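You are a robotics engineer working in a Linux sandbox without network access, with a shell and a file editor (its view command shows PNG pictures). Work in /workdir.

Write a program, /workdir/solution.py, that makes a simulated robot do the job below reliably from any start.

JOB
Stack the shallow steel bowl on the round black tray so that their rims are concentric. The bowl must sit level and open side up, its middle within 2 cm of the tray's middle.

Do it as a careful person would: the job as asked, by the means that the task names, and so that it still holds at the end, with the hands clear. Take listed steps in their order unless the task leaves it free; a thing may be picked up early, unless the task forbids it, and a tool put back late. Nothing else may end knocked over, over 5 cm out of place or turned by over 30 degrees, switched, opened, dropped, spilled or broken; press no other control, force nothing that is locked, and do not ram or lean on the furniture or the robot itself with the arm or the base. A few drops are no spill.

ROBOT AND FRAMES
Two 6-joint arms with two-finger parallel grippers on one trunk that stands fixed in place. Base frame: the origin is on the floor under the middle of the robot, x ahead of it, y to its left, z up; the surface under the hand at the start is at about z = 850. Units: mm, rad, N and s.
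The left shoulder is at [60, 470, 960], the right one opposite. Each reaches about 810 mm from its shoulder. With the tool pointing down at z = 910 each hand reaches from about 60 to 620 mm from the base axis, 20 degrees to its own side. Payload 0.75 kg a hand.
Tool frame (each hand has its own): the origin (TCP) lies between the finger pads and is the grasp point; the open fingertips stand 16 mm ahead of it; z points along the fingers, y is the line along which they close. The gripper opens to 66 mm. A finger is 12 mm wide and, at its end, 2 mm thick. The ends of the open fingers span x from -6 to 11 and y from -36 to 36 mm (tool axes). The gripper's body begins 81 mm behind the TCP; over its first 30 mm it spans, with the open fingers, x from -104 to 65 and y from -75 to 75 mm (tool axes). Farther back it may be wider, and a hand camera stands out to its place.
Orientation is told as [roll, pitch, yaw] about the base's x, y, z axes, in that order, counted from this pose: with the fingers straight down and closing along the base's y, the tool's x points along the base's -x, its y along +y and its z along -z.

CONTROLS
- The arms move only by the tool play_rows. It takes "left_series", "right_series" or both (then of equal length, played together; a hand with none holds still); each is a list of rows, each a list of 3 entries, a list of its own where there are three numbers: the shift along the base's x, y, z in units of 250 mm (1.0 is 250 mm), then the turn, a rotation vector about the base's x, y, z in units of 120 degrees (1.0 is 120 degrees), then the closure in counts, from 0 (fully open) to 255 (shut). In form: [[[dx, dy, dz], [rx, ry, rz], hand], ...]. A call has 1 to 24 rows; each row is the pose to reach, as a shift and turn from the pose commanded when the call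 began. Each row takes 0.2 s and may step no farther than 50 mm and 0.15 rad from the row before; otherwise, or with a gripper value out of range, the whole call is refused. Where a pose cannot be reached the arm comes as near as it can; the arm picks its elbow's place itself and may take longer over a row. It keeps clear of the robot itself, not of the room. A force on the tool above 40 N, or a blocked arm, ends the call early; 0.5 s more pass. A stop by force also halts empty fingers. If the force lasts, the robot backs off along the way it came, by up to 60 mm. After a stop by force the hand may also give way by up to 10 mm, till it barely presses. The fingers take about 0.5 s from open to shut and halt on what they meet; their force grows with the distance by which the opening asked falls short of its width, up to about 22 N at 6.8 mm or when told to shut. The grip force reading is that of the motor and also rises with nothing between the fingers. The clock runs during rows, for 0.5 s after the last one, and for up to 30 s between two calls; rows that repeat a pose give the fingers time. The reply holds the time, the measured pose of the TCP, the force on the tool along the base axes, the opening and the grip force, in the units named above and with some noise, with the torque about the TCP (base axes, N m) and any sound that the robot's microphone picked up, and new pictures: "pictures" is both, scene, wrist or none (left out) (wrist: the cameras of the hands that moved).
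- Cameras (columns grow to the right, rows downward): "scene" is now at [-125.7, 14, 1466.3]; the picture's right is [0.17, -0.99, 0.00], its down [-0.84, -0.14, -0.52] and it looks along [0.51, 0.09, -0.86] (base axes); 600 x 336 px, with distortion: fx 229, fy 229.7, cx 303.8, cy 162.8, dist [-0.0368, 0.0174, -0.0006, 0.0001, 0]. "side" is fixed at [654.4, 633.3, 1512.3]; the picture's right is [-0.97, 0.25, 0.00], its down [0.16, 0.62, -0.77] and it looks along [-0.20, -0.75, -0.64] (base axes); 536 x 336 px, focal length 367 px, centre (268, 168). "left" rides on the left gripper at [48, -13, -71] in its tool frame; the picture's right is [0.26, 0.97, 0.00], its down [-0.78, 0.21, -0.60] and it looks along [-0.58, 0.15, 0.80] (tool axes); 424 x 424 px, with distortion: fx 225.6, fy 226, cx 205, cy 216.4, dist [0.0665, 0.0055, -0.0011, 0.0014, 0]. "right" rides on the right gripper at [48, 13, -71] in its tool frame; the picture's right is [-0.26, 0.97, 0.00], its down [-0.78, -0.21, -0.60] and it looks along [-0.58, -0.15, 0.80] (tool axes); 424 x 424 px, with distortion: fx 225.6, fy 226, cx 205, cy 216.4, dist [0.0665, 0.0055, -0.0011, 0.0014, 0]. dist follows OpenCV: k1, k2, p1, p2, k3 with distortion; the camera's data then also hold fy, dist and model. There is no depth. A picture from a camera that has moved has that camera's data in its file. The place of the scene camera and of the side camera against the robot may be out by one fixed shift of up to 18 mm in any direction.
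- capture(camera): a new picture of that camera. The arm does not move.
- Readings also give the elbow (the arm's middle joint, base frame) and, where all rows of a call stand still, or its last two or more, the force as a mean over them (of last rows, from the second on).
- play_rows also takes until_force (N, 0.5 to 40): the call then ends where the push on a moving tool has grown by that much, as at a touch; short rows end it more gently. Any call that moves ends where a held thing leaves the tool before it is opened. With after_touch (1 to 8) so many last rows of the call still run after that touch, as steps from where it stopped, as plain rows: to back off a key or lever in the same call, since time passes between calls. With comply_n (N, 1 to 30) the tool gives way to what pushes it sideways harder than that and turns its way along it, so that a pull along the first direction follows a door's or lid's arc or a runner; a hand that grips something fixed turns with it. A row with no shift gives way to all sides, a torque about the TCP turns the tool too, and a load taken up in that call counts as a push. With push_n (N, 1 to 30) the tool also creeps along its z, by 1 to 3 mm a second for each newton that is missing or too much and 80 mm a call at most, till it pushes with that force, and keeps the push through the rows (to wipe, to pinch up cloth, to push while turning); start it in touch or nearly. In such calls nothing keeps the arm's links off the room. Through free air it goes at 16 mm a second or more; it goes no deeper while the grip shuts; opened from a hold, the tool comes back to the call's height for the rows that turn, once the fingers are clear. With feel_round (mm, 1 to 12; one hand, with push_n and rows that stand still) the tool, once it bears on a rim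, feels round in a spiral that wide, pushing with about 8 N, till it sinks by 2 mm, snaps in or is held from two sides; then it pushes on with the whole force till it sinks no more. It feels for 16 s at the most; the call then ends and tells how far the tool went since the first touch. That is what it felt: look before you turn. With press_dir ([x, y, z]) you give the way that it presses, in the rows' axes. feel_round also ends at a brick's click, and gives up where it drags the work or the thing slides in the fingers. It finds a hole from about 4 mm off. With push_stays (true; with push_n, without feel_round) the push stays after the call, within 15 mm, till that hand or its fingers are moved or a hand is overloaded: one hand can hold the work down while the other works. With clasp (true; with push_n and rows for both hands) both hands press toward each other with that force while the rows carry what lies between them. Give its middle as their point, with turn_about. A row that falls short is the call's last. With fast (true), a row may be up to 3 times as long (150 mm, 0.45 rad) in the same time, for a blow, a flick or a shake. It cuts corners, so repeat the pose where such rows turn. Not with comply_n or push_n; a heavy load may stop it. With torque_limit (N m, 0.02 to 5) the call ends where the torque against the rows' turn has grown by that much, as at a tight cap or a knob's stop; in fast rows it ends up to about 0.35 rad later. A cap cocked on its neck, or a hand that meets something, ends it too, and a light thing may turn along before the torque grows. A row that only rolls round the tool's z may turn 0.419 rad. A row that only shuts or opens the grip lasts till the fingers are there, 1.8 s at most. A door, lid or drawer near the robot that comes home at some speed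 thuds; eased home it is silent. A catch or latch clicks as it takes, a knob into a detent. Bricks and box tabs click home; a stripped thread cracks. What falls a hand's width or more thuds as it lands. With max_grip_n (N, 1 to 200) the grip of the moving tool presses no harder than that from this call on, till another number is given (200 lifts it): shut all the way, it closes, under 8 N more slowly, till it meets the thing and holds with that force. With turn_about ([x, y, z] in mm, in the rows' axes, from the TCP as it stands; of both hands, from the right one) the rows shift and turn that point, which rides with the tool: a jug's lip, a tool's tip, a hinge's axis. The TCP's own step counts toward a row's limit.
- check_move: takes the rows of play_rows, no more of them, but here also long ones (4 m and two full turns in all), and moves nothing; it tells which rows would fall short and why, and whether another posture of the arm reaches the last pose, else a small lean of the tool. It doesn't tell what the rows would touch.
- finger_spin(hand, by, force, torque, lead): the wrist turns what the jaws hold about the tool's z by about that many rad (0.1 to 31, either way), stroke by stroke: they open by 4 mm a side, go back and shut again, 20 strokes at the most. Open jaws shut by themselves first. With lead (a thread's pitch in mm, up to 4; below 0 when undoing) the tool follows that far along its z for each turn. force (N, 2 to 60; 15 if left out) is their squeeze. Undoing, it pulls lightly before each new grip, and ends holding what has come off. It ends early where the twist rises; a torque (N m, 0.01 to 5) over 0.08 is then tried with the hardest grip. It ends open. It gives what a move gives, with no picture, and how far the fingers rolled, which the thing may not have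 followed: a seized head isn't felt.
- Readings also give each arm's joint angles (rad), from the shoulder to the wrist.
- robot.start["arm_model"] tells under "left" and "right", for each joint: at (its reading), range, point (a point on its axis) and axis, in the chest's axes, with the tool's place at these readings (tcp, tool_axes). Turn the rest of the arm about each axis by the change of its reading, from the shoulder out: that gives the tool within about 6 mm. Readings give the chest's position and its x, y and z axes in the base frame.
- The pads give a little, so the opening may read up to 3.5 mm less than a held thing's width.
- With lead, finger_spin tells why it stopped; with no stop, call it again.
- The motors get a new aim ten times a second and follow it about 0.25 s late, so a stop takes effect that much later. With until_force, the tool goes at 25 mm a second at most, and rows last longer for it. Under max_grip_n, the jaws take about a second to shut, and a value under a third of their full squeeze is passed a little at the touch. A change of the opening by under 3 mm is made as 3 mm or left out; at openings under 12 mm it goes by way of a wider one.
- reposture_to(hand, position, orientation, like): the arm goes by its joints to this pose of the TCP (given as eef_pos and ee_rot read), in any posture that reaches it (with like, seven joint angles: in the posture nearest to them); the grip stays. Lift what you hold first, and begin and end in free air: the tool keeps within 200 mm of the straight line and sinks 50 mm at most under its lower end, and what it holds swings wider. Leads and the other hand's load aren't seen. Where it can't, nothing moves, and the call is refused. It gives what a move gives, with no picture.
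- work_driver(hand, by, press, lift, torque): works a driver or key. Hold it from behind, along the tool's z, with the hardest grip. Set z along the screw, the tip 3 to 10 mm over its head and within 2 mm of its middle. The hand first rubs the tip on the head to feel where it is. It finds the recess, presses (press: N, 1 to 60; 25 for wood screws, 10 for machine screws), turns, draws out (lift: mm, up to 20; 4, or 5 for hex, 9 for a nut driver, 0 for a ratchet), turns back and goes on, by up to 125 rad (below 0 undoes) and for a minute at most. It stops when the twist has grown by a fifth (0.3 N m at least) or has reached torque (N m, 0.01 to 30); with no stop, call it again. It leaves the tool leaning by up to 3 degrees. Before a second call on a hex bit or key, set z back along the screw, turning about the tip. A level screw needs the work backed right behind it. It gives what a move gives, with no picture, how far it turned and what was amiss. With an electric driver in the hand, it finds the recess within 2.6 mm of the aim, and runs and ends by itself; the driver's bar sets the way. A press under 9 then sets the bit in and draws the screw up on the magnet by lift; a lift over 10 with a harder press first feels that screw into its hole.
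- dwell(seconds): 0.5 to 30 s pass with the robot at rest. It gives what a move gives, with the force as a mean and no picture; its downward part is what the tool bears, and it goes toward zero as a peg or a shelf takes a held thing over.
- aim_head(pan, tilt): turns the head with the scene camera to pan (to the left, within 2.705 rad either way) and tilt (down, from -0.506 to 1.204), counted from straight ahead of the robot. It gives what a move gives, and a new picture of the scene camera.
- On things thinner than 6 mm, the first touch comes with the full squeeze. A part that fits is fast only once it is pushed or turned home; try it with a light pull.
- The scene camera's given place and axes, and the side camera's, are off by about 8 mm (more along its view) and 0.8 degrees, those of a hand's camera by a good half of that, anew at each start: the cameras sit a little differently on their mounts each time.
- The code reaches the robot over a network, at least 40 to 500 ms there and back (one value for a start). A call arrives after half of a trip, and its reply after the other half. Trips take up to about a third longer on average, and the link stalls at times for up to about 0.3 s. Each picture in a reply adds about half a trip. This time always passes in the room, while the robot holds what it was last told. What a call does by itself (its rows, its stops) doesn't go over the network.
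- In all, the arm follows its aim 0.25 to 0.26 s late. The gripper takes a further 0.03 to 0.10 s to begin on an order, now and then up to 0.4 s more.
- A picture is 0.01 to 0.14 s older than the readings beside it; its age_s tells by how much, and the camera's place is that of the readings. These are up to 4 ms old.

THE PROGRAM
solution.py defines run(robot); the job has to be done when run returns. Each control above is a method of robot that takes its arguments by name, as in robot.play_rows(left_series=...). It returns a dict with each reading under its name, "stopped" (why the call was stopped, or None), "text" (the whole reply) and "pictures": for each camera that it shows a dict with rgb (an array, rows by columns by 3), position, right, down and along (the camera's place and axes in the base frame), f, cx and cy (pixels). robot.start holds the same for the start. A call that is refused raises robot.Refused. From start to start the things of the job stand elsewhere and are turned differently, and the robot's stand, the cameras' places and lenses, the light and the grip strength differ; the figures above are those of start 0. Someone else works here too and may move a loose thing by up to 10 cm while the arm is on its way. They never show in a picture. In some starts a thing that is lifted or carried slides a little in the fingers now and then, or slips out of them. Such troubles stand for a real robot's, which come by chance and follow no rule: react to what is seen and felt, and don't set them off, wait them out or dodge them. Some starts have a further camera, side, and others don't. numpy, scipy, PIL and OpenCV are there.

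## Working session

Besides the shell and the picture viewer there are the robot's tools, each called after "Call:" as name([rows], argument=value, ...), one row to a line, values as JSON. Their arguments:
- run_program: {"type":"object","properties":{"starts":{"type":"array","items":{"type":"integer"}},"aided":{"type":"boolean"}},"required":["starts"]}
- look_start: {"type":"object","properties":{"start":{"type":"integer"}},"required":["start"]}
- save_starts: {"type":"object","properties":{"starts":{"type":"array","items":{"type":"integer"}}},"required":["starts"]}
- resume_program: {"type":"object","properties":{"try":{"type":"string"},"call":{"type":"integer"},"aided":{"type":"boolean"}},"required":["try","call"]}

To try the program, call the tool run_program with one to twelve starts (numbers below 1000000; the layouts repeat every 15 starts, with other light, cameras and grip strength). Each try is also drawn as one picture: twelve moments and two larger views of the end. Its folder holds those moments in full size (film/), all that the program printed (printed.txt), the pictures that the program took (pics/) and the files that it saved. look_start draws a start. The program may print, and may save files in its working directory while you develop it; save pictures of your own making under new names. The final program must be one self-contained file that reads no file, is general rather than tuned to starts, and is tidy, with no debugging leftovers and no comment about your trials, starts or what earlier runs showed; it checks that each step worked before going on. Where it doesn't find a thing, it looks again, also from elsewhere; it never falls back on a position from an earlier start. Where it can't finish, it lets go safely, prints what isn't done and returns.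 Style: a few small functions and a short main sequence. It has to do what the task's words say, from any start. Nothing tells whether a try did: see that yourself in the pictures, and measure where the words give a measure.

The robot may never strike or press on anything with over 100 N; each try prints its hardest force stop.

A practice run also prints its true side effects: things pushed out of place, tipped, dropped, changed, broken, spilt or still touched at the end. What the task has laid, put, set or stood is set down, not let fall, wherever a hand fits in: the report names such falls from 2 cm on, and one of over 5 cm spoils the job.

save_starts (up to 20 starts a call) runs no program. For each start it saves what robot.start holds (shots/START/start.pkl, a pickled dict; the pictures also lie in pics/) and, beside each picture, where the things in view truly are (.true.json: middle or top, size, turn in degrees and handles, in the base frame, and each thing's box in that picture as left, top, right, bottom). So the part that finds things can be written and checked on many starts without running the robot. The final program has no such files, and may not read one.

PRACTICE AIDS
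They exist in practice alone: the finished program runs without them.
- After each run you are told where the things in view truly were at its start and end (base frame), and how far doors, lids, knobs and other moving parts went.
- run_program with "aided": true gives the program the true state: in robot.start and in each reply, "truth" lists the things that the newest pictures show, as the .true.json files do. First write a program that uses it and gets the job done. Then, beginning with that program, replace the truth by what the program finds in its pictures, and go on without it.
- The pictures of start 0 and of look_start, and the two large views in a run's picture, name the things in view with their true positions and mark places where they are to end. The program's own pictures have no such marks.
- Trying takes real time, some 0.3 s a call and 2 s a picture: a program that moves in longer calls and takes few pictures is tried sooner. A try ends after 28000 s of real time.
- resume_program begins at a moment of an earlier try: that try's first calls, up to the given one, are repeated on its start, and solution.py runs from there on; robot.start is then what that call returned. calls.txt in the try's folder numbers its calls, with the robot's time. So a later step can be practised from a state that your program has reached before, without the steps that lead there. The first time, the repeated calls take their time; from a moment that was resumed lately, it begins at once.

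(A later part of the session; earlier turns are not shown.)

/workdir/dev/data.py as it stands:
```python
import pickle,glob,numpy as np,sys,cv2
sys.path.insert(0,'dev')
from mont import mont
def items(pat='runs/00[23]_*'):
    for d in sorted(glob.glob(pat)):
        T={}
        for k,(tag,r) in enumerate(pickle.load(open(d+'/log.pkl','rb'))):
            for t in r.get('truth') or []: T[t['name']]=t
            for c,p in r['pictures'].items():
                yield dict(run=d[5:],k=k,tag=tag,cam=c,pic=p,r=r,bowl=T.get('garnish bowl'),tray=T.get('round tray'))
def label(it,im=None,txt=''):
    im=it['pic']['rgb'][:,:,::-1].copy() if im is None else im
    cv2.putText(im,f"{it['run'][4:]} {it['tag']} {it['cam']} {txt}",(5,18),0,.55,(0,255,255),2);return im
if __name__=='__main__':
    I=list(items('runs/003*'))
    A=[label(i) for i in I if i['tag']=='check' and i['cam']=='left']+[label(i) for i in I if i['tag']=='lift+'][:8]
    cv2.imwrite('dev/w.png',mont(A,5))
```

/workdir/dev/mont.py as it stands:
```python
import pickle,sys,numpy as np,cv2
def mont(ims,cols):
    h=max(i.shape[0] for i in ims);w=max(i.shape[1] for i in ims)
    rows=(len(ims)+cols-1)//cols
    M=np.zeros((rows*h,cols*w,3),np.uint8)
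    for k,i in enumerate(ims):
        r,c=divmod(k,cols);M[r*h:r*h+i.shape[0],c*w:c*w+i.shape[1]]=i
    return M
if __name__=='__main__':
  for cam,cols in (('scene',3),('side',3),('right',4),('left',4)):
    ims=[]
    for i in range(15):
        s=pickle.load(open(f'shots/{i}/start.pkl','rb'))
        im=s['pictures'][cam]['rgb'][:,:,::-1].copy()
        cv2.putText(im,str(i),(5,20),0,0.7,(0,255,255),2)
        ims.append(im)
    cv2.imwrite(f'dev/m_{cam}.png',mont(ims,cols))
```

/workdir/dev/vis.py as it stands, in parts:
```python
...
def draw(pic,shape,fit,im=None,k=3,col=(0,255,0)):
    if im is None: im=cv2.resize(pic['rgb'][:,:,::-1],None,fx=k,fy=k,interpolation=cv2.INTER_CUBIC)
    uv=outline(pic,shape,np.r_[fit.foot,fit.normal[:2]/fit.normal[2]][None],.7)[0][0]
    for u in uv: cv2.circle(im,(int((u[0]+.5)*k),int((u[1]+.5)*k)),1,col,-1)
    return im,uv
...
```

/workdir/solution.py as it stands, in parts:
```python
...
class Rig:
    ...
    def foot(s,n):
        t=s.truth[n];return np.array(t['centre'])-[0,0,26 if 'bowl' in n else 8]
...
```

View /workdir/dev/w.png

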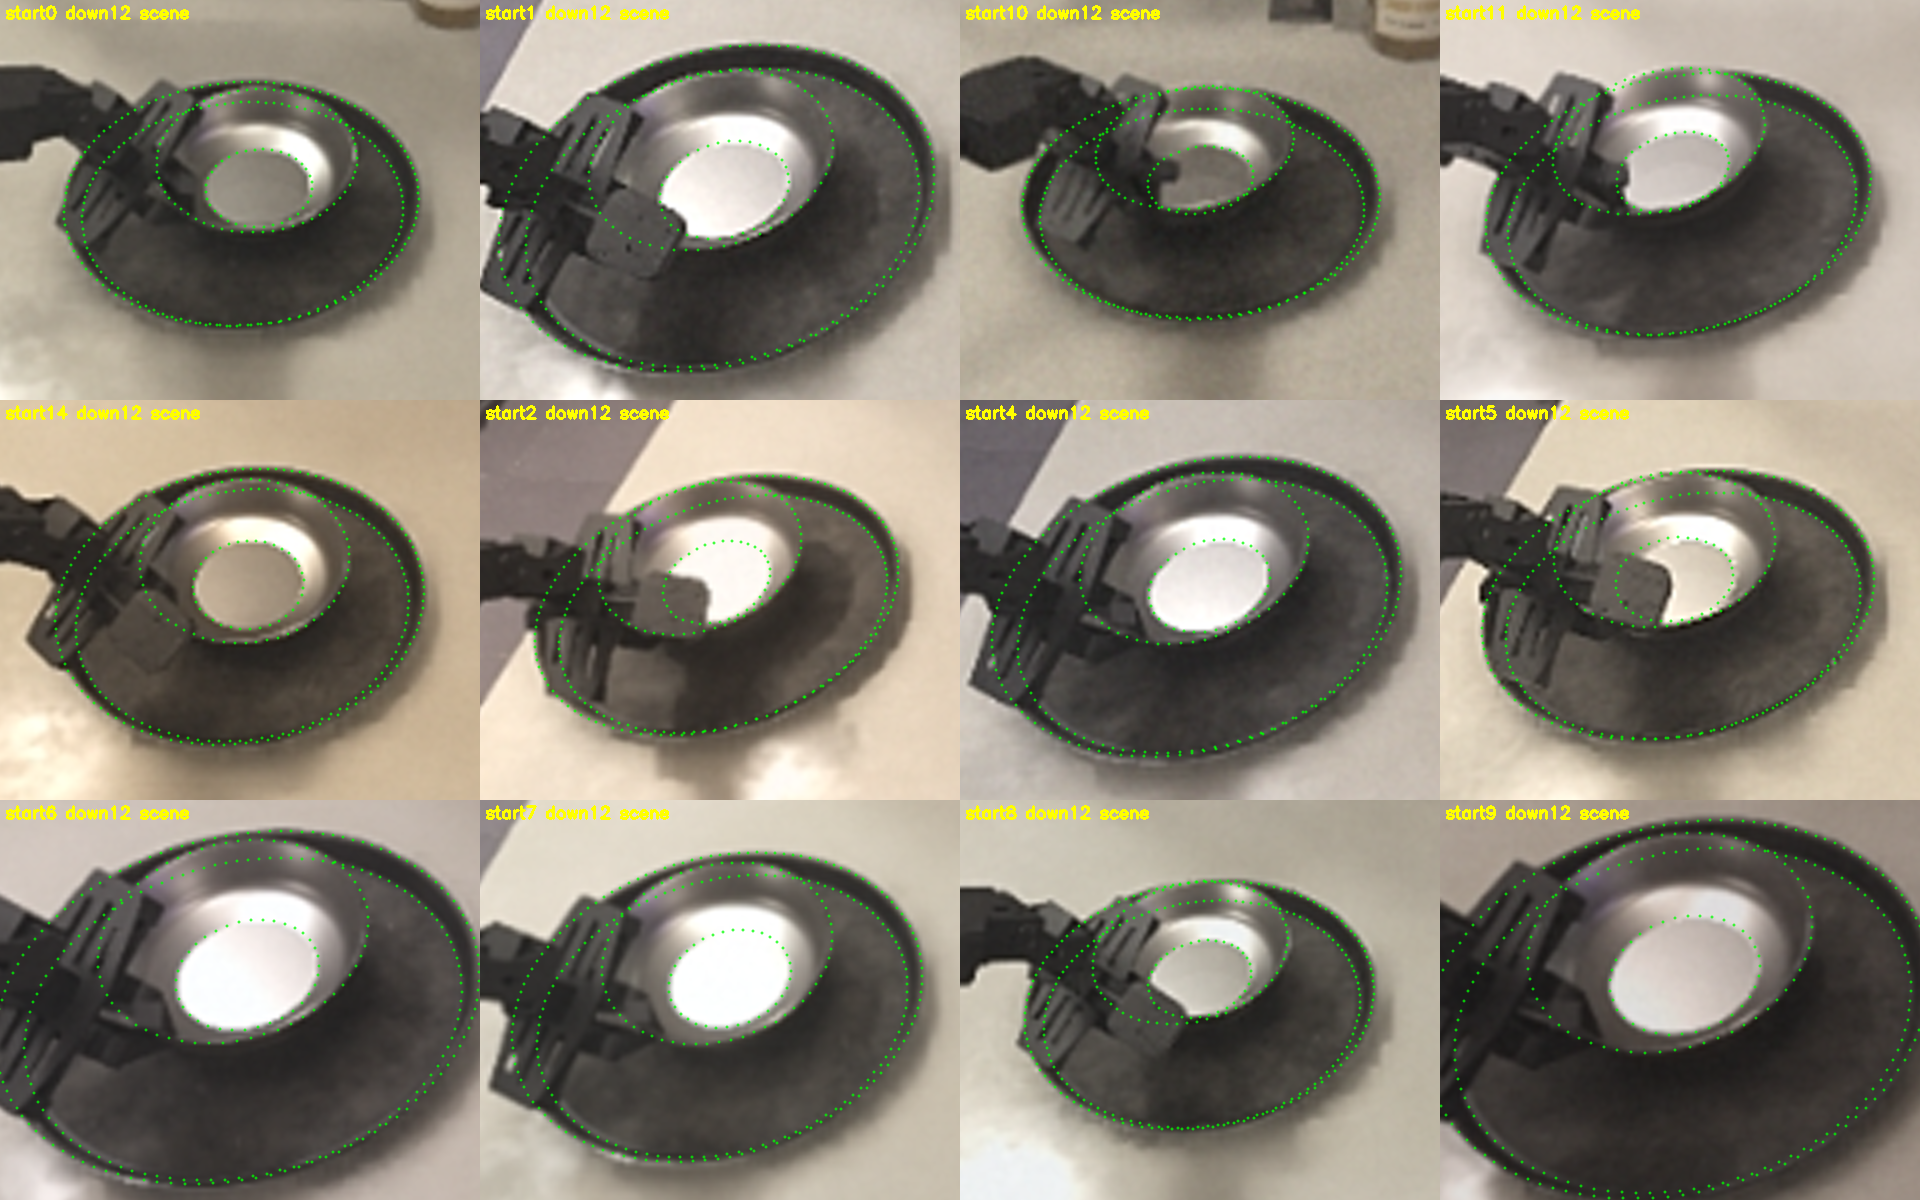

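```bash
cd /workdir; cp solution.py dev/aided1.py; cat > dev/sol.py <<'E'
"""Set the shallow steel bowl in the middle of the round black tray.

Both things are found by fitting their circular edges to the pictures. The bowl is pinched by its
wall, carried low, centred by sight and set down by touch. Where no hand reaches both things, one
hand first sets the bowl down within reach of the other. Units are mm and rad, in the base frame.
"""
from collections import namedtuple
from itertools import product

import cv2
import numpy as np
from numpy.linalg import norm
from scipy.spatial.transform import Rotation

UP = np.array([0.0, 0.0, 1.0])
DOWNWARD = Rotation.from_euler("y", np.pi)
SHOULDERS = {"left": np.array([60.0, 470.0, 960.0]), "right": np.array([60.0, -470.0, 960.0])}
WORKSPACE_MIDDLE, WORKSPACE_SPAN = np.array([500.0, 0.0, 850.0]), (350, 650)
HEAD_AIMS = ((0.05, 0.85), (-0.3, 0.8), (0.4, 0.8), (0.0, 0.6), (0.0, 1.05))

# A thing shows as two circles: radius, height over its foot, and the kind of edge
# (0: any sharp edge, 1: darker inside, -1: darker outside).
BOWL = ((93.7, 51.0, 0), (51.7, 9.0, 0))
TRAY = ((173.0, 24.0, 1), (159.0, 7.0, -1))
BOWL_RADIUS, TRAY_RADIUS = BOWL[0][0], TRAY[0][0]
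WALL_SLOPE = np.radians(25)
PINCH_RADIUS, PINCH_HEIGHT = 87.3, 41.0

EASY_REACH = 690        # from a shoulder to the middle of the bowl
WRIST_REACH = 595       # from a shoulder to the wrist
CARRY_HEIGHT = 40       # of the bowl's foot, enough to clear the tray's rim
TOLERANCE = 12          # between the two middles, leaving room for errors of sight
OPEN, AJAR, SHUT = 0, 60, 255
CELL = 5                # size of a cell in the map of the counter

Fit = namedtuple("Fit", "foot normal score")


class Setback(Exception):
    """A step did not work out, and the job has to go on from a new look."""


def unit(v):
    return v / (norm(v, axis=-1, keepdims=True) + 1e-9)


def apart(a, b):
    """Distance seen from above."""
    return norm((a - b)[..., :2], axis=-1)


# ---------------------------------------------------------------- finding round things

def project(pic, points):
    rays = points - pic["position"]
    depth = np.maximum(rays @ pic["along"], 1.0)
    x, y = (np.clip(rays @ pic[axis] / depth, -2, 2) for axis in ("right", "down"))
    k1, k2, p1, p2, k3 = pic.get("dist", np.zeros(5))
    r2 = x * x + y * y
    gain = 1 + r2 * (k1 + r2 * (k2 + r2 * k3))
    u = x * gain + 2 * p1 * x * y + p2 * (r2 + 2 * x * x)
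    v = y * gain + 2 * p2 * x * y + p1 * (r2 + 2 * y * y)
    return np.stack([pic["cx"] + pic["f"] * u, pic["cy"] + pic.get("fy", pic["f"]) * v], -1)


def sample(image, pixels):
    return cv2.remap(image, pixels.astype(np.float32), None, cv2.INTER_LINEAR)


def gradient(image):
    return cv2.Sobel(image, cv2.CV_32F, 1, 0) / 8, cv2.Sobel(image, cv2.CV_32F, 0, 1) / 8


def edge_field(rgb):
    """Per pixel, the direction of any sharp edge and of a dark-to-light step, free of contrast."""
    light = np.log(rgb.astype(np.float32) + 50)
    fine = cv2.GaussianBlur(light, (0, 0), 0.8)
    gx, gy = gradient(fine - cv2.GaussianBlur(light, (0, 0), 3.0))
    xx, yy, xy = (gx * gx).mean(2), (gy * gy).mean(2), (gx * gy).mean(2)
    peak = cv2.dilate(xx + yy, np.ones((5, 5))) + 0.008 ** 2
    sx, sy = gradient(fine.mean(2))
    step = np.sqrt(cv2.dilate(sx * sx + sy * sy, np.ones((5, 5))) + 0.05 ** 2)
    return np.dstack([(xx - yy) / peak, 2 * xy / peak, sx / step, sy / step])


def outline(pic, shape, poses, points_per_mm=1.0):
    """Pixels, outward directions and edge kinds of a shape at poses (x, y, z, lean x, lean y)."""
    normal = unit(np.c_[poses[:, 3:], np.ones(len(poses))])[:, None]
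    u = unit(np.cross([0, 1, 0], normal))
    v = np.cross(normal, u)
    pixels, outward, kinds = [], [], []
    for radius, height, kind in shape:
        a = np.linspace(0, 2 * np.pi, int(radius * points_per_mm), endpoint=False)[:, None]
        middle = poses[:, None, :3] + height * normal
        ring = project(pic, middle + radius * (np.cos(a) * u + np.sin(a) * v))
        pixels.append(ring)
        outward.append(unit(np.roll(ring, -1, 1) - np.roll(ring, 1, 1))[..., ::-1] * [-1, 1])
        kinds += [kind] * len(a)
    return np.hstack(pixels), np.hstack(outward), np.array(kinds)


def support(field, pixels, outward, kinds):
    """How well the picture's edges agree with each point of an outline, from -1 to 1."""
    f, nx, ny = sample(field, pixels), outward[..., 0], outward[..., 1]
    plain = f[..., 0] * (nx * nx - ny * ny) + f[..., 1] * 2 * nx * ny
    return np.where(kinds == 0, plain, kinds * (f[..., 2] * nx + f[..., 3] * ny))


def match(pic, field, shape, poses, points_per_mm=1.0):
    """Score of each pose; it is high only where both circles show."""
    rim, base = (support(field, *outline(pic, [circle], poses, points_per_mm)).mean(1).clip(0)
                 for circle in shape)
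    return np.sqrt(rim * base)


def refine(pic, field, shape, pose, prior, spread, widths):
    """Draw a pose to the edges within ever smaller pixel widths, loosely tied to a prior."""
    for width in widths:
        pixels, outward, kinds = outline(pic, shape, pose[None])
        shifts = np.linspace(-width, width, 25)[:, None]
        found = support(field, pixels + shifts[..., None] * outward, outward, kinds)
        best = (found * (1 - 0.5 * (shifts / width) ** 2)).argmax(0)
        edges, trust = pixels + shifts[best] * outward, found.max(0).clip(0)
        for _ in range(3):
            nudged = np.vstack([pose, pose + 0.01 * np.diag(spread)])
            miss = ((outline(pic, shape, nudged)[0] - edges) * outward).sum(-1)
            slope = (miss[1:] - miss[0]) / 0.01
            weighted = slope * 0.3 * trust ** 2 / (1 + (miss[0] / (0.4 * width)) ** 2)
            pose = pose - spread * np.linalg.solve(weighted @ slope.T + np.eye(5),
                                                   weighted @ miss[0] + (pose - prior) / spread)
    return pose


def find(pic, shape, middle, span, rise, lean, normal=UP):
    """Best fit within span of middle, for a thing that may lie off by about rise and lean."""
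    field = edge_field(pic["rgb"])
    distance = norm(middle - pic["position"])
    blur = max(1.2, 2.5 * pic["f"] / distance)
    soft = cv2.GaussianBlur(field, (0, 0), blur)
    step = 1.3 * blur * distance / pic["f"]
    prior = np.r_[middle, normal[:2] / normal[2]]
    xs, ys = (np.arange(-half, half + 1, step) for half in np.broadcast_to(span, 2))
    grid = prior + [(x, y, -x * prior[3] - y * prior[4], 0, 0) for x, y in product(xs, ys)]
    rises = (-rise, 0, rise) if rise > 0.02 * distance else (0,)
    leans = (-lean, 0, lean) if lean > 0.03 else (0,)
    seeds = []
    for offset in product([0], [0], rises, leans, leans):
        scores = np.concatenate([match(pic, soft, shape, part + offset, 0.4)
                                 for part in np.array_split(grid, len(grid) // 2000 + 1)])
        for _ in range(6):
            best = grid[scores.argmax()]
            seeds.append((scores.max(), best + offset))
            scores[apart(grid, best) < 2.5 * step] = 0
    seeds.sort(key=lambda seed: -seed[0])
    spread, widths = np.array([100, 100, rise, lean, lean]), blur * np.repeat([3, 2, 1.5, 1], 2)
    poses = np.array([refine(pic, field, shape, pose, np.r_[pose[:2], prior[2:]], spread, widths)
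                      for _, pose in seeds[:16]])
    scores = match(pic, field, shape, poses)
    pose = poses[scores.argmax()]
    return Fit(pose[:3], unit(np.r_[pose[3:], 1]), scores.max())
E
cat > dev/t_all.py <<'E'
import sys,time;sys.path.insert(0,'dev')
from sol import *
from data import *
np.set_printoptions(precision=2,suppress=True,linewidth=170)
from collections import defaultdict
R=defaultdict(list);Tm=defaultdict(list)
def tilt(a,b=UP): return np.degrees(np.arccos(min(1,a@b)))
def rec(k,t0,*v): R[k].append(v);Tm[k].append(time.time()-t0)
rng=np.random.default_rng(0)
for it in items('runs/003*'):
    pic=it['pic'];tag=it['tag'];cam=it['cam']
    tb=np.array(it['bowl']['centre'])-[0,0,26];tt=np.array(it['tray']['centre'])-[0,0,12];t0=time.time()
    if cam=='scene' and tag=='survey':
        g0=find(pic,TRAY,WORKSPACE_MIDDLE,WORKSPACE_SPAN,8,.01);rec('tray',t0,g0.score,apart(g0.foot,tt));t0=time.time()
        f=find(pic,BOWL,np.r_[500,0,g0.foot[2]+2],WORKSPACE_SPAN,4,.01)
        rec('bowl on' if tb[2]>852 else 'bowl',t0,f.score,apart(f.foot-g0.foot,tb-tt),tilt(f.normal,g0.normal))
    elif cam=='scene' and tag in('over','down12'):
        g=find(pic,TRAY,g0.foot,120,2,.003,g0.normal);rec('retray',t0,g.score,apart(g.foot,g0.foot));t0=time.time()
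        if apart(tb,tt)<80:
            f=find(pic,BOWL,g.foot+[0,0,tb[2]-850],60,3,.06,g.normal);rec('held '+tag,t0,f.score,apart(f.foot+26*f.normal-g.foot,tb-tt),tilt(f.normal,g.normal)-it['bowl']['tilt'])
    elif tag in('view','check'):
        w=find(pic,BOWL,tb+np.r_[rng.uniform(-60,60,2),0],110,15,.07);rec('view',t0,w.score,apart(w.foot,tb),tilt(w.normal));tw=tb
    elif tag=='pre+':
        f=find(pic,BOWL,w.foot,30,6,.02,w.normal);rec('pre' if apart(tw,tb)<5 else 'pre moved',t0,f.score,norm(f.foot-w.foot),tilt(f.normal,w.normal))
for k,v in R.items():
    v=np.array(v);print(k,len(v),'t',np.mean(Tm[k]).round(2),'scores',np.sort(v[:,0])[:5],v[:,0].max().round(2),'err',np.sort(v[:,1])[-4:],np.median(v[:,1]).round(1),np.abs(v[:,2:]).max(0))
E
python dev/t_all.py
```

```text
tray 37 t 0.41 scores [0.23 0.24 0.24 0.35 0.42] 0.65 err [23.49 48.62 49.18 49.2 ] 11.0 []
bowl 25 t 0.24 scores [0.33 0.36 0.37 0.38 0.38] 0.58 err [12.05 12.43 24.43 32.08] 7.0 [0.74]
view 47 t 0.79 scores [0.46 0.47 0.47 0.47 0.48] 0.64 err [20.23 22.21 26.5  28.09] 8.0 [5.02]
pre 22 t 0.18 scores [0.25 0.28 0.29 0.29 0.3 ] 0.41 err [11.88 13.17 13.38 24.92] 8.2 [1.7]
retray 44 t 0.11 scores [0.05 0.06 0.07 0.07 0.09] 0.66 err [ 73.15  75.5  115.83 142.63] 0.7 []
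held over 12 t 0.19 scores [0.12 0.26 0.26 0.28 0.29] 0.46 err [ 3.48  4.02 69.86 77.31] 2.7 [4.48]
held down12 12 t 0.19 scores [0.12 0.2  0.21 0.25 0.27] 0.51 err [58.25 59.3  59.79 61.62] 2.4 [3.74]
bowl on 12 t 0.23 scores [0.33 0.36 0.38 0.39 0.4 ] 0.46 err [ 3.67  4.59  4.7  14.82] 2.0 [0.4]
pre moved 3 t 0.18 scores [0.06 0.09 0.1 ] 0.1 err [37.98 44.43 47.65] 44.4 [0.69]
```

```bash
cd /workdir; python - <<'E'
import re,glob,numpy as np
for d in sorted(glob.glob('runs/003*')):
    s=''
    for l in open(d+'/printed.txt'):
        m=re.match(r'down(-?\d+) (\w+).*?err \[(.*?)\].*F \[(.*?)\]',l)
        if m:
            if m[1]=='20': s+='\n  '+m[2][0]+' '
            s+=f"{float(m[3].split()[2]):5.1f}/{float(m[4].split(',')[2]):4.1f} "
    print(d[9:],s)
E
head -c 1500 runs/003_start0/calls.txt; cat runs/003_start0/pics/005_right.json
```

```text
start0 
  r   5.4/ 8.1   0.3/ 7.2   0.4/ 7.2  -1.0/ 6.3   0.3/ 5.3   0.0/ 6.5   1.7/ 8.0 
  l   4.6/ 5.6   0.4/ 5.0   0.1/ 5.4  -0.5/ 2.7  -1.5/ 4.6   2.2/ 5.7   5.0/ 8.8 
start1 
  r   5.1/ 5.9   0.5/ 6.2   0.2/ 6.0  -0.1/ 6.8  -0.9/ 5.3   1.6/ 7.3   4.4/12.1 
  l   7.2/ 5.7  -0.5/ 6.5  -0.4/ 7.1  -0.1/ 5.7   1.3/ 8.0   4.0/11.7   6.7/19.4 
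start10 
  r   6.3/ 6.6   0.6/ 6.2  -0.5/ 5.9  -0.2/ 6.5   1.1/ 8.3   4.1/12.0   6.9/17.6 
  l   5.0/ 4.7   0.6/ 5.0  -4.1/-2.2  -0.3/ 0.7   0.7/ 1.0   2.7/ 5.0   5.2/ 4.2 
start11 
  r  14.2/ 5.1   2.0/ 5.6  -0.9/ 5.3  -0.7/ 5.1   0.5/ 5.8   0.4/ 3.9   3.2/ 7.7 
  l  11.5/ 2.4   6.8/ 5.9  -1.5/ 2.2   0.8/ 5.0   0.5/ 2.1   3.0/ 7.4   5.3/ 9.7 
start14 
  r   6.6/ 7.4  -0.1/ 7.2   0.2/ 7.1  -0.2/ 6.9   0.5/ 8.0  -0.3/ 7.0   1.8/ 9.5 
  l  10.0/ 3.8   4.0/ 5.6  -1.0/ 4.9  -1.1/ 3.6   2.2/ 5.7   2.6/ 7.7   5.3/15.1 
start2 
  l   8.2/ 6.6  -0.5/ 6.8  -3.1/ 0.6   1.3/ 3.5   2.3/ 6.9   1.1/ 8.5   3.5/ 6.9 
start4 
  l   7.8/ 7.5  -0.6/ 7.0  -0.3/ 7.8   0.7/ 6.7   0.3/ 8.7   3.1/12.9   5.6/20.5 
start5 
  l   8.8/ 5.8   0.0/ 5.2  -1.6/ 2.2   1.9/ 6.0  -0.3/ 5.7   1.3/ 6.8   4.6/10.6 
start6 
  r   6.3/ 6.0   2.8/ 9.9   2.5/12.6   0.4/12.0  -1.8/ 7.5  -1.8/ 9.1   1.4/ 9.9 
  l  10.0/ 6.5  -0.8/ 5.2   0.0/ 5.6   0.3/ 6.1  -0.9/ 6.5   0.3/ 2.6   3.6/ 9.6 
start7 
  r   4.2/ 5.4  -0.1/ 4.9   0.3/ 6.1  -1.2/ 4.5   0.7/ 4.0   1.1/ 5.8   3.6/11.0 
  l   6.9/ 7.5  -0.3/ 6.6   0.3/ 8.1  -0.6/ 5.6   0.3/ 8.0   0.8/ 8.8   3.7/14.1 
start8 
  r  10.8/ 6.9   1.1/ 7.1  -0.7/ 6.2  -2.3/ 3.4   2.2/ 5.8   1.9/ 9.8   4.2/ 9.9 
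  l  11.5/ 3.5   3.3/ 4.7  -0.3/ 6.5  -0.1/ 4.2   0.9/ 5.2   0.0/ 5.2   2.6/ 7.2 
start9 
  r   6.9/ 5.6  -0.8/ 5.0  -1.3/ 2.4   1.3/ 5.0   0.2/ 5.9   0.7/ 5.5   3.5/ 8.5 
  r   6.0/ 6.1  -0.4/ 5.9   0.0/ 4.8  -0.5/ 4.8   1.0/ 5.3   0.4/ 4.7   2.9/ 7.8 
  l   6.5/ 6.4  -0.8/ 6.5   0.3/ 6.6   0.8/ 6.9  -0.4/ 6.6   0.4/ 7.7   2.8/ 9.9 
1 3.3 s play_rows
2 6.2 s play_rows
3 7.8 s aim_head
4 10.9 s play_rows
5 12.9 s play_rows
6 14.3 s play_rows
7 16.3 s play_rows
8 17.6 s play_rows
9 19.8 s play_rows
10 21.7 s play_rows
11 23.2 s play_rows
12 24.6 s play_rows
13 26.0 s play_rows
14 27.3 s play_rows
15 28.4 s play_rows
16 30.6 s play_rows
17 32.4 s play_rows
18 34.0 s play_rows
19 35.4 s play_rows
20 36.7 s play_rows
21 38.0 s play_rows
22 39.4 s play_rows
23 41.4 s play_rows
24 43.7 s play_rows
25 45.4 s play_rows
26 48.4 s play_rows
27 48.8 s capture
28 53.2 s play_rows
29 55.3 s play_rows
30 56.6 s play_rows
31 58.7 s play_rows
32 59.9 s play_rows
33 62.2 s play_rows
34 64.1 s play_rows
35 65.8 s play_rows
36 67.4 s play_rows
37 68.9 s play_rows
38 70.3 s play_rows
39 71.8 s play_rows
40 73.3 s play_rows
41 74.8 s play_rows
42 75.9 s play_rows
43 77.9 s play_rows
44 79.6 s play_rows
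45 81.2 s play_rows
46 82.5 s play_rows
47 83.8 s play_rows
48 85.1 s play_rows
49 86.6 s play_rows
50 89.5 s play_rows
51 91.9 s play_rows
52 93.8 s play_rows
53 97.5 s play_rows
54 97.8 s capture
{"position": [214.5, -230.1, 1121.4], "right": [0.8552, 0.2547, 0.4514], "down": [0.032, -0.8952, 0.4444], "along": [0.5173, -0.3656, -0.7738], "f": 225.6, "cx": 205.0, "cy": 216.4, "fy": 226.0, "dist": [0.0665, 0.0055, -0.0011, 0.0014, 0], "model": "radial", "age_s": 0.02}
```

```bash
cd /workdir; cat > dev/t_tr.py <<'E'
import sys,time;sys.path.insert(0,'dev')
import vis
from sol import *
from data import *
np.set_printoptions(precision=2,suppress=True,linewidth=170)
def rings(pic,shape,f):
    F=edge_field(pic['rgb']);pose=np.r_[f.foot,f.normal[:2]/f.normal[2]][None]
    return np.array([support(F,*outline(pic,(s,),pose)).mean() for s in shape])
seen=set();ims=[]
def pics():
    for it in items('runs/003*'):
        if it['cam']=='scene' and it['tag']=='survey' and it['run'] not in seen:
            seen.add(it['run']);yield it['run'],it['pic'],np.array(it['tray']['centre'])-[0,0,12]
for n,pic,tt in pics():
    a=vis.find(pic,TRAY,tt,60,(8,.01));b=find(pic,TRAY,WORKSPACE_MIDDLE,WORKSPACE_SPAN,8,.01)
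    print(n,a.foot-tt,rings(pic,TRAY,a),b.foot-tt,rings(pic,TRAY,b))
    if b.score<.5:
        for f in(a,b):
            im,uv=vis.draw(pic,TRAY,f,k=5);c=(uv.mean(0)*5).astype(int);ims.append(cv2.getRectSubPix(im,(600,460),(int(c[0]),int(c[1]))))
cv2.imwrite('dev/w.png',mont(ims,2))
E
python dev/t_tr.py
```

```text
003_start0 [-6.14 -9.15 -1.66] [0.81 0.33] [-6.13 -9.14 -1.65] [0.81 0.33]
003_start1 [  8.03  -2.89 -12.31] [0.72 0.57] [  8.06  -2.88 -12.32] [0.72 0.57]
003_start10 [-10.86  -7.36  -8.8 ] [0.73 0.24] [-10.76  -7.34  -8.85] [0.73 0.24]
003_start11 [ 3.19 17.04  0.94] [0.62 0.61] [ 3.15 17.04  0.96] [0.62 0.61]
003_start14 [-6.92 22.4  -2.22] [0.81 0.52] [-6.93 22.4  -2.22] [0.81 0.52]
003_start2 [-8.27 -9.11 -7.67] [0.62 0.51] [-8.24 -9.09 -7.69] [0.62 0.51]
003_start4 [ 6.73 -4.94  5.88] [0.71 0.56] [ 6.68 -4.97  5.91] [0.71 0.56]
003_start5 [-5.08 -7.81 -3.67] [0.73 0.41] [-4.99 -7.77 -3.74] [0.73 0.41]
003_start6 [ 1.92 -9.7  -5.25] [0.68 0.61] [ 1.55 -9.87 -4.98] [0.68 0.61]
003_start7 [ -6.69 -21.81 -23.46] [0.79 0.43] [-31.6  -37.72  -3.33] [0.7  0.08]
003_start8 [-15.59   8.76  -5.11] [0.79 0.43] [-15.58   8.77  -5.12] [0.79 0.43]
003_start9 [ 9.76 -1.96 24.34] [0.68 0.53] [ 9.72 -1.98 24.37] [0.68 0.53]
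```

View /workdir/dev/w.png

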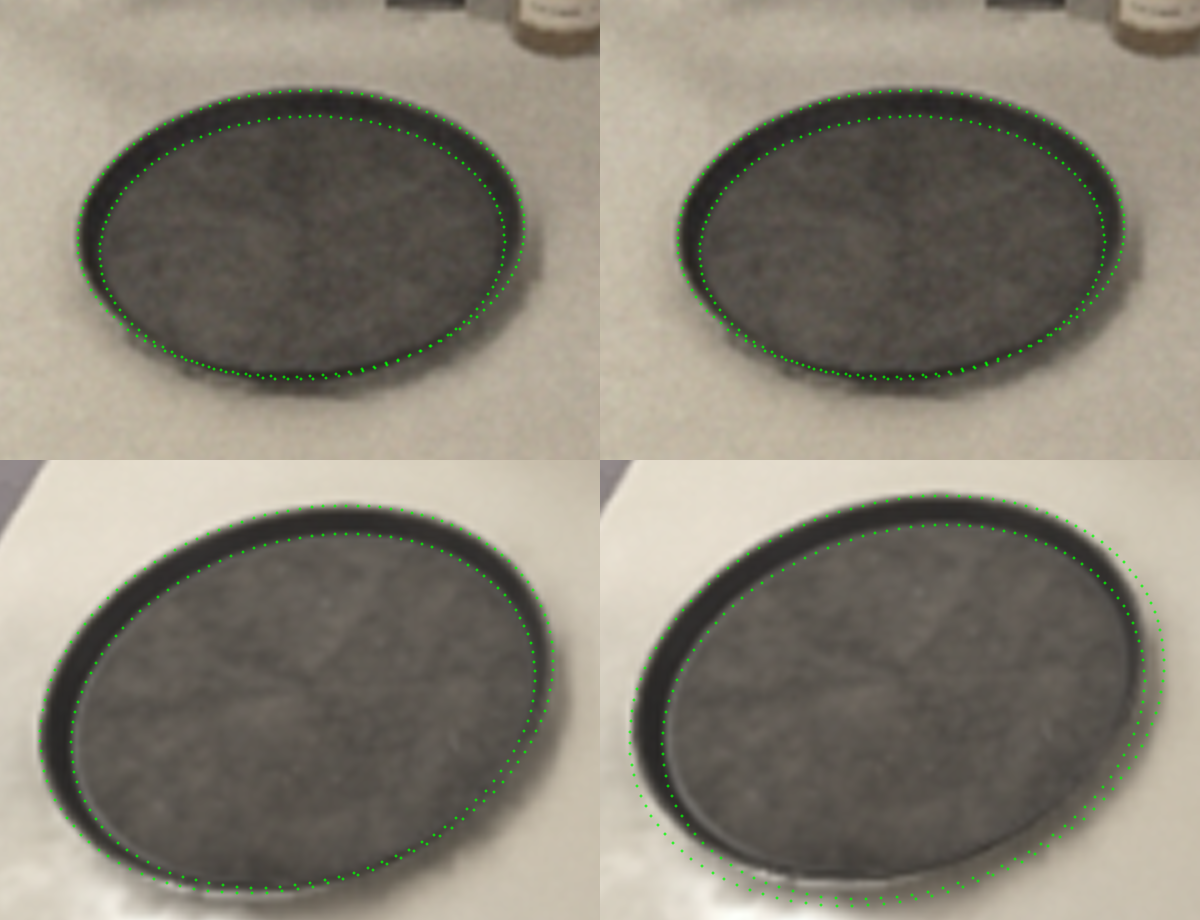

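```bash
cd /workdir; python - <<'E'
s=open('dev/sol.py').read()
s=s.replace('''    """Score of each pose; it is high only where both circles show."""
    rim, base = (support(field, *outline(pic, [circle], poses, points_per_mm)).mean(1).clip(0)
                 for circle in shape)
    return np.sqrt(rim * base)''','''    """Score of each pose; it is high only where both circles show."""
    rim, base = (support(field, *outline(pic, [circle], poses, points_per_mm)).mean(1) + 0.1
                 for circle in shape)
    return np.sqrt(rim.clip(0) * base.clip(0)) - 0.1''')
s=s.replace("if rise > 0.02 * distance else","if rise > 10 else")
open('dev/sol.py','w').write(s)
E
sed -i 's/WORKSPACE_SPAN,8,.01/WORKSPACE_SPAN,16,.01/' dev/t_all.py; python dev/t_all.py
```

```text
tray 37 t 1.13 scores [0.43 0.49 0.49 0.52 0.52] 0.65 err [23.45 23.45 23.47 23.51] 9.8 []
bowl 25 t 0.24 scores [0.33 0.35 0.37 0.38 0.39] 0.57 err [ 8.98  9.58 11.96 14.07] 4.7 [0.62]
view 47 t 0.8 scores [0.47 0.47 0.48 0.48 0.48] 0.64 err [20.23 22.21 26.5  28.09] 8.0 [5.02]
pre 22 t 0.08 scores [0.25 0.28 0.29 0.29 0.3 ] 0.41 err [11.88 13.19 13.44 24.92] 8.3 [1.68]
retray 44 t 0.11 scores [0.07 0.09 0.11 0.15 0.18] 0.66 err [ 2.28  3.   72.96 98.17] 0.5 []
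held over 12 t 0.19 scores [0.26 0.26 0.27 0.3  0.31] 0.46 err [ 3.4   3.45  3.5  95.96] 2.3 [3.81]
held down12 12 t 0.19 scores [0.2  0.21 0.26 0.27 0.31] 0.51 err [ 3.2   4.9  26.03 58.03] 2.0 [3.52]
bowl on 12 t 0.23 scores [0.36 0.37 0.38 0.39 0.39] 0.46 err [2.01 2.29 3.14 4.54] 1.7 [0.38]
pre moved 3 t 0.08 scores [0.05 0.06 0.1 ] 0.1 err [34.51 35.25 37.98] 35.2 [0.48]
```

```bash
cd /workdir; python - <<'E'
s=open('dev/sol.py').read()
s=s.replace('''def match(pic, field, shape, poses, points_per_mm=1.0):
    """Score of each pose; it is high only where both circles show."""
    rim, base = (support(field, *outline(pic, [circle], poses, points_per_mm)).mean(1) + 0.1
                 for circle in shape)
    return np.sqrt(rim.clip(0) * base.clip(0)) - 0.1''','''def match(pic, field, shape, poses):
    """Score of each pose; it is high only where both circles show."""
    rim, base = (support(field, *outline(pic, [circle], poses)).mean(1) for circle in shape)
    return np.sqrt(rim.clip(0) * base.clip(0))''')
a=s.index("    seeds = []");b=s.index("    scores = match(pic, field, shape, poses)")
s=s[:a]+'''    offsets = list(product([0], [0], rises, leans, leans))
    spread, widths = np.array([100, 100, rise, lean, lean]), blur * np.repeat([3, 2, 1.5, 1], 2)
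    poses = []
    for offset in offsets:
        rough = np.concatenate([support(soft, *outline(pic, shape, part + offset, 0.4)).mean(1)
                                for part in np.array_split(grid, len(grid) // 2000 + 1)])
        for _ in range(36 // len(offsets)):
            seed = grid[rough.argmax()]
            rough[apart(grid, seed) < 2.5 * step] = -1
            poses.append(refine(pic, field, shape, seed + offset, seed, spread, widths))
'''+s[b:]
s=s.replace("match(pic, field, shape, poses)\n    pose =","match(pic, field, shape, np.array(poses))\n    pose =")
open('dev/sol.py','w').write(s)
E
python dev/t_all.py
```

```text
tray 37 t 1.42 scores [0.42 0.48 0.49 0.51 0.52] 0.65 err [23.45 23.46 23.47 23.5 ] 9.9 []
bowl 25 t 0.54 scores [0.33 0.34 0.37 0.38 0.4 ] 0.57 err [ 7.8   9.06  9.5  14.03] 4.7 [0.63]
view 47 t 0.88 scores [0.46 0.47 0.47 0.47 0.48] 0.65 err [20.2  22.21 26.5  28.09] 8.0 [5.02]
pre 22 t 0.36 scores [0.25 0.28 0.29 0.29 0.3 ] 0.41 err [11.87 13.16 13.48 24.9 ] 8.4 [1.71]
retray 44 t 0.48 scores [0.05 0.05 0.08 0.09 0.18] 0.66 err [ 57.88  72.92 115.78 130.91] 0.5 []
held over 12 t 0.37 scores [0.25 0.26 0.27 0.29 0.31] 0.46 err [ 3.61  7.06  8.22 74.69] 3.1 [3.72]
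held down12 12 t 0.38 scores [0.12 0.2  0.22 0.25 0.27] 0.51 err [ 26.02  59.68  60.38 108.01] 2.0 [3.77]
bowl on 12 t 0.53 scores [0.36 0.37 0.38 0.38 0.39] 0.46 err [2.05 2.29 3.12 4.52] 1.5 [0.38]
pre moved 3 t 0.35 scores [0.06 0.07 0.09] 0.09 err [37.19 44.67 55.56] 44.7 [1.62]
```

```bash
cd /workdir; cat > dev/t_tr.py <<'E'
import sys,time;sys.path.insert(0,'dev')
import vis
from sol import *
from data import *
np.set_printoptions(precision=2,suppress=True,linewidth=170)
def rings(pic,shape,f):
    F=edge_field(pic['rgb']);pose=np.r_[f.foot,f.normal[:2]/f.normal[2]][None]
    return np.array([support(F,*outline(pic,(s,),pose)).mean() for s in shape])
ims=[]
for it in items('runs/003*'):
    pic=it['pic'];tag=it['tag'];cam=it['cam']
    if cam=='scene' and tag=='survey': g0=find(pic,TRAY,np.array(it['tray']['centre']),60,16,.01)
    elif cam=='scene' and tag in('over','down12'):
        g=find(pic,TRAY,g0.foot,120,2,.003,g0.normal)
        if g.score<.3:
            print(it['run'],tag,rings(pic,TRAY,g0),rings(pic,TRAY,g),g.foot-g0.foot)
            im,uv=vis.draw(pic,TRAY,g0,k=4);vis.draw(pic,TRAY,g,im,k=4,col=(0,0,255));c=(uv.mean(0)*4).astype(int);ims.append(label(it,cv2.getRectSubPix(im,(480,400),(int(c[0]),int(c[1])))))
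cv2.imwrite('dev/w.png',mont(ims,4))
E
python dev/t_tr.py
```

```text
003_start0 over [ 0.56 -0.03] [0.12 0.05] [29.19 67.42  0.12]
003_start0 down12 [ 0.69 -0.11] [0.04 0.07] [ 88.67 -96.34   0.27]
003_start10 over [0.48 0.1 ] [0.29 0.25] [11.    5.83 -0.26]
003_start10 down12 [0.56 0.16] [0.63 0.01] [-4.18 -0.66  0.25]
003_start11 down12 [0.5  0.21] [0.53 0.14] [-2.46 -0.61  0.45]
003_start14 over [0.67 0.06] [0.67 0.04] [-0.43 -0.19  0.15]
003_start2 over [0.42 0.21] [0.44 0.18] [-1.21 -0.36  0.14]
003_start2 down12 [0.52 0.13] [0.52 0.12] [-0.58 -0.01  0.1 ]
003_start5 over [0.52 0.07] [0.49 0.14] [1.16 1.57 0.27]
003_start5 down12 [0.61 0.03] [0.61 0.05] [0.17 0.44 0.1 ]
003_start7 down12 [0.66 0.03] [0.65 0.05] [ 0.66  0.52 -0.1 ]
003_start8 over [0.59 0.06] [0.59 0.07] [-0.01  0.48  0.1 ]
003_start8 down12 [ 0.68 -0.02] [0.03 0.07] [-115.66    1.84   -0.16]
```

View /workdir/dev/w.png

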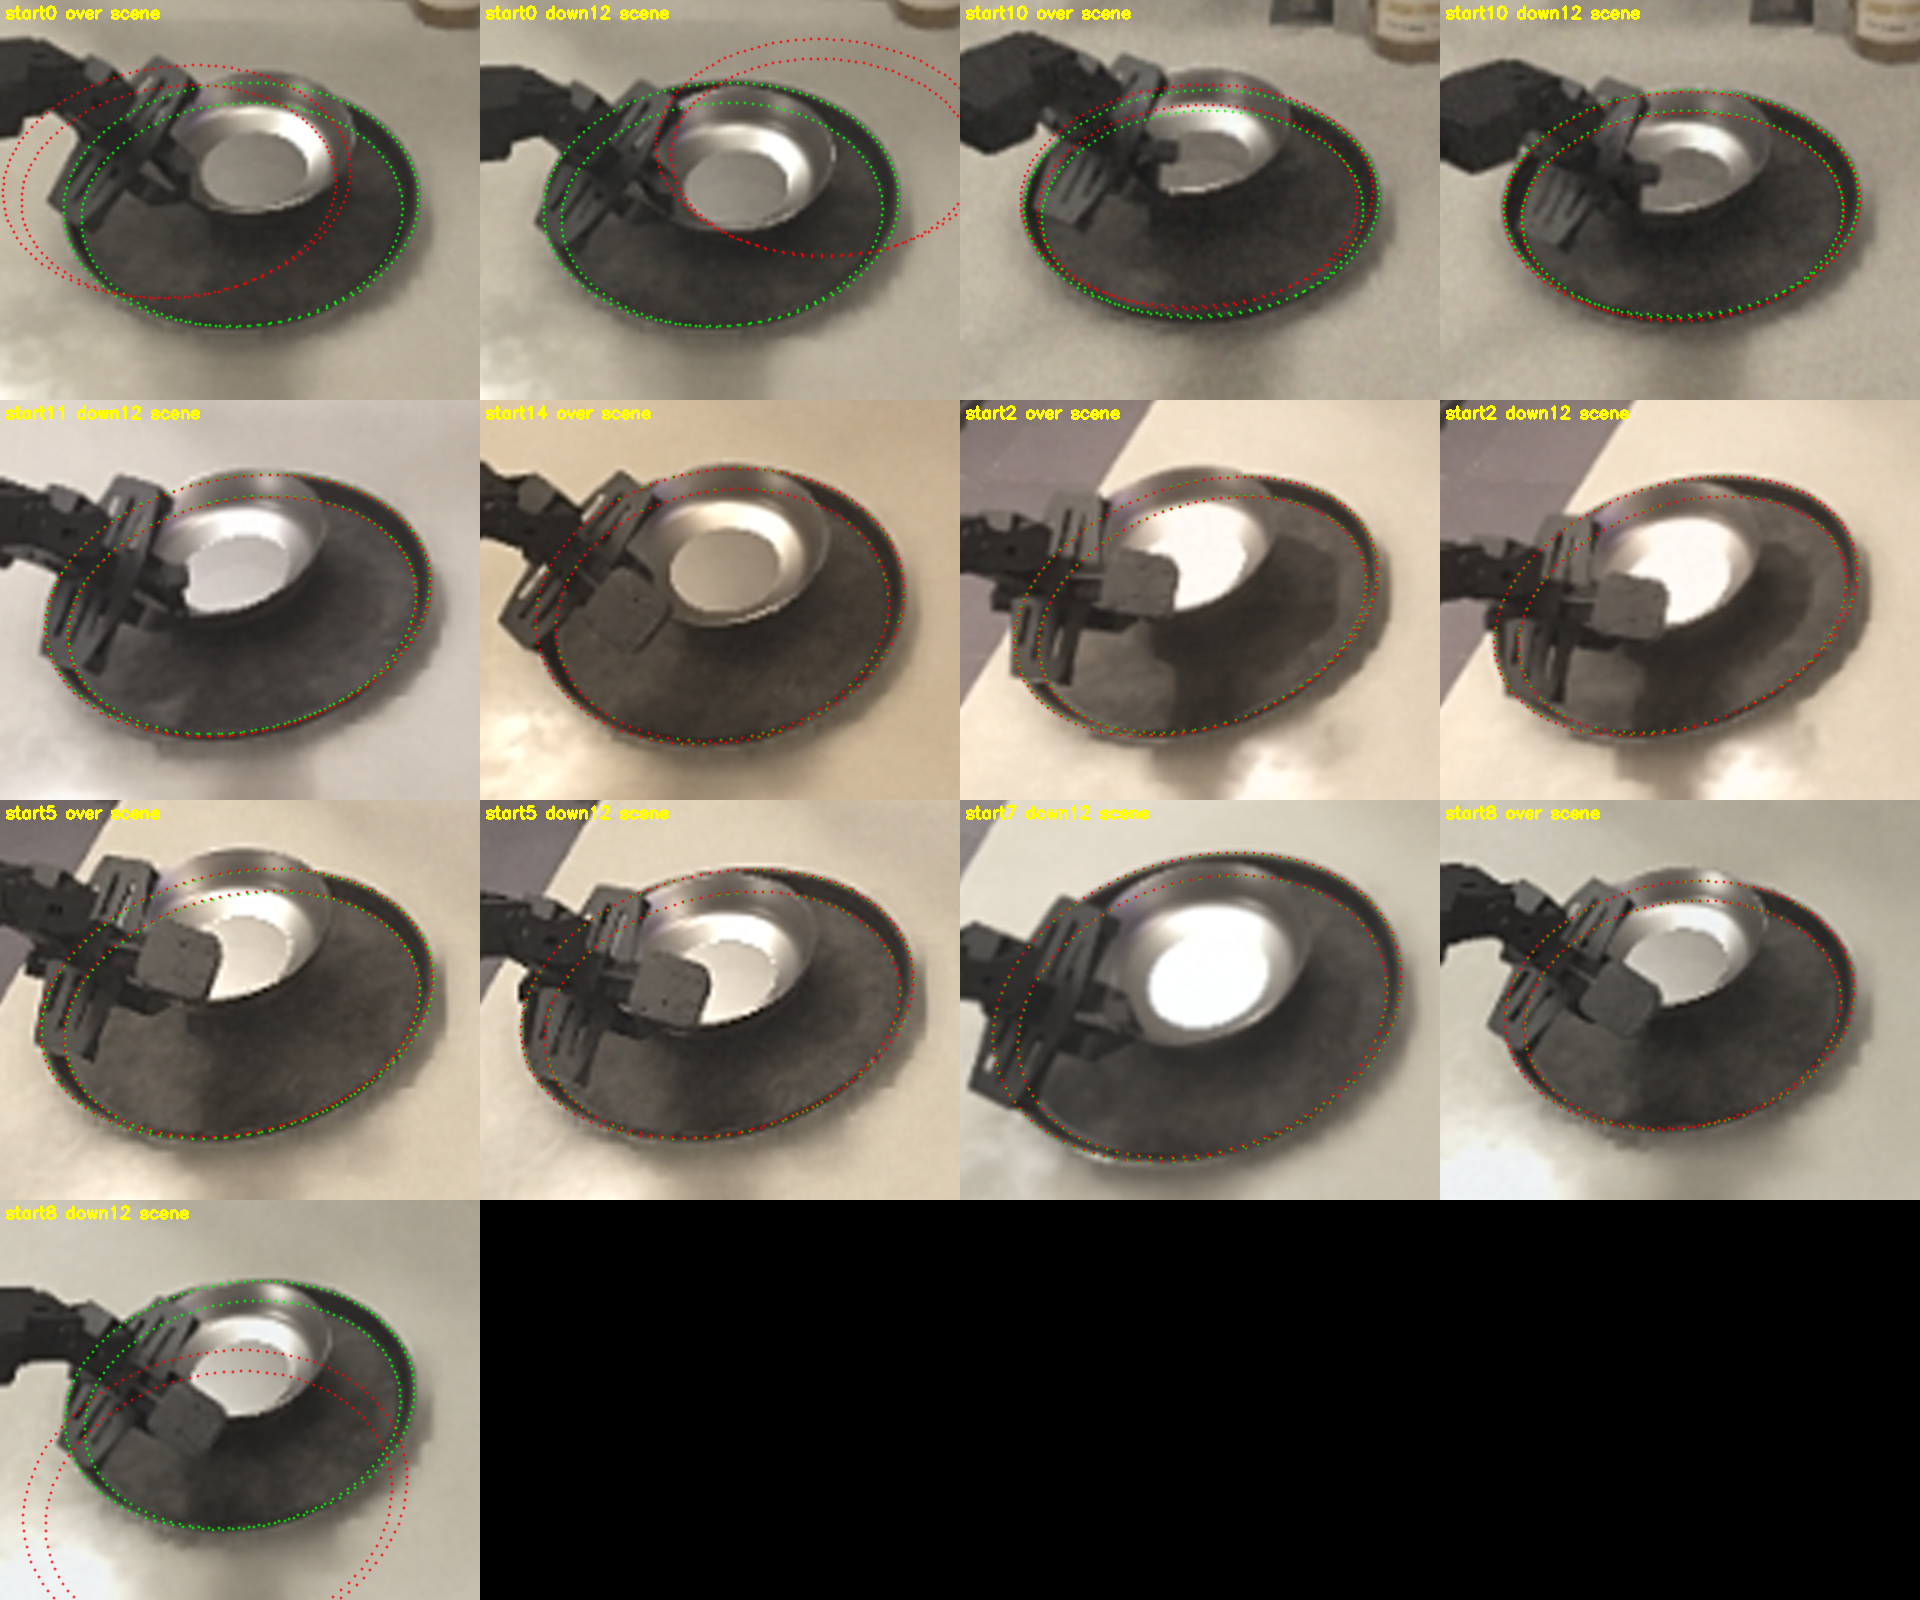

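```bash
cd /workdir; python - <<'E'
s=open('dev/sol.py').read()
a=s.index("def match(");b=s.index("def refine(")
s=s[:a]+'''def match(pic, field, shape, poses):
    """Score of each pose. The rim has to show, so that a mere disc is not taken for a bowl."""
    both, rim = (support(field, *outline(pic, part, poses)).mean(1) for part in (shape, shape[:1]))
    return np.minimum(both, rim + 0.1)


'''+s[b:]
open('dev/sol.py','w').write(s)
E
python dev/t_all.py
cat > dev/t_false.py <<'E'
import sys;sys.path.insert(0,'dev')
from sol import *
from data import *
import sol
np.set_printoptions(precision=2,suppress=True,linewidth=170)
# scores with the true thing painted out
B=[];T=[];W=[];seen=set()
def blank(pic,shape,f):
    uv=outline(pic,shape,np.r_[f.foot,f.normal[:2]/f.normal[2]][None])[0][0]
    m=np.zeros(pic['rgb'].shape[:2],np.uint8);cv2.fillConvexPoly(m,cv2.convexHull(uv.astype(np.int32)),1);m=cv2.dilate(m,np.ones((15,15)))
    return dict(pic,rgb=cv2.inpaint(pic['rgb'],m,5,cv2.INPAINT_TELEA))
for it in items('runs/003*'):
    pic=it['pic'];key=(it['run'],it['tag'])
    if key in seen: continue
    seen.add(key)
    if it['cam']=='scene' and it['tag']=='survey':
        g=find(pic,TRAY,WORKSPACE_MIDDLE,WORKSPACE_SPAN,16,.01);c=np.r_[500,0,g.foot[2]+2]
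        f=find(pic,BOWL,c,WORKSPACE_SPAN,4,.01)
        T.append(find(blank(pic,TRAY,g),TRAY,WORKSPACE_MIDDLE,WORKSPACE_SPAN,16,.01).score)
        p=blank(pic,BOWL,f);B.append([find(p,BOWL,c,WORKSPACE_SPAN,4,.01).score,find(p,BOWL,c+[0,0,10],WORKSPACE_SPAN,8,.22).score])
    if it['tag']=='view':
        tb=np.array(it['bowl']['centre'])-[0,0,26];w=find(pic,BOWL,tb,110,15,.07);p=blank(pic,BOWL,w)
        W.append([find(p,BOWL,tb,110,15,l).score for l in(.07,.25)])
print(np.array(T));print(np.array(B).T);print(np.array(W).T)
E
python dev/t_false.py
```

```text
tray 37 t 1.52 scores [0.47 0.52 0.52 0.53 0.55] 0.67 err [23.45 23.46 23.47 23.5 ] 9.9 []
bowl 25 t 0.56 scores [0.35 0.37 0.39 0.41 0.41] 0.58 err [ 7.9   9.06  9.57 14.18] 4.2 [0.63]
view 47 t 0.94 scores [0.49 0.5  0.51 0.51 0.52] 0.66 err [20.2  22.21 28.11 28.88] 8.0 [5.02]
pre 22 t 0.38 scores [0.25 0.27 0.28 0.28 0.29] 0.4 err [11.87 13.16 13.45 24.91] 8.4 [1.87]
retray 44 t 0.51 scores [0.28 0.31 0.31 0.33 0.33] 0.67 err [ 1.82  2.32  2.76 10.34] 0.5 []
held over 12 t 0.4 scores [0.25 0.27 0.28 0.28 0.3 ] 0.44 err [3.45 3.6  3.61 7.06] 2.3 [3.72]
held down12 12 t 0.4 scores [0.21 0.24 0.27 0.3  0.34] 0.49 err [ 3.65  4.02  4.94 28.11] 1.8 [3.8]
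bowl on 12 t 0.56 scores [0.35 0.35 0.37 0.37 0.39] 0.45 err [2.29 2.3  3.12 4.58] 1.7 [0.39]
pre moved 3 t 0.38 scores [0.06 0.1  0.1 ] 0.1 err [37.19 44.61 55.56] 44.6 [1.62]
[0.12 0.11 0.12 0.13 0.12 0.12 0.12 0.11 0.11 0.13 0.12 0.11]
[[0.2  0.17 0.21 0.2  0.19 0.2  0.19 0.18 0.19 0.19 0.17 0.16]
 [0.27 0.27 0.26 0.27 0.27 0.3  0.27 0.25 0.25 0.27 0.26 0.27]]
[[0.08 0.1  0.08 0.09 0.1  0.06 0.07 0.1  0.09 0.07 0.1  0.1 ]
 [0.1  0.13 0.09 0.1  0.13 0.1  0.1  0.1  0.1  0.12 0.12 0.12]]
```

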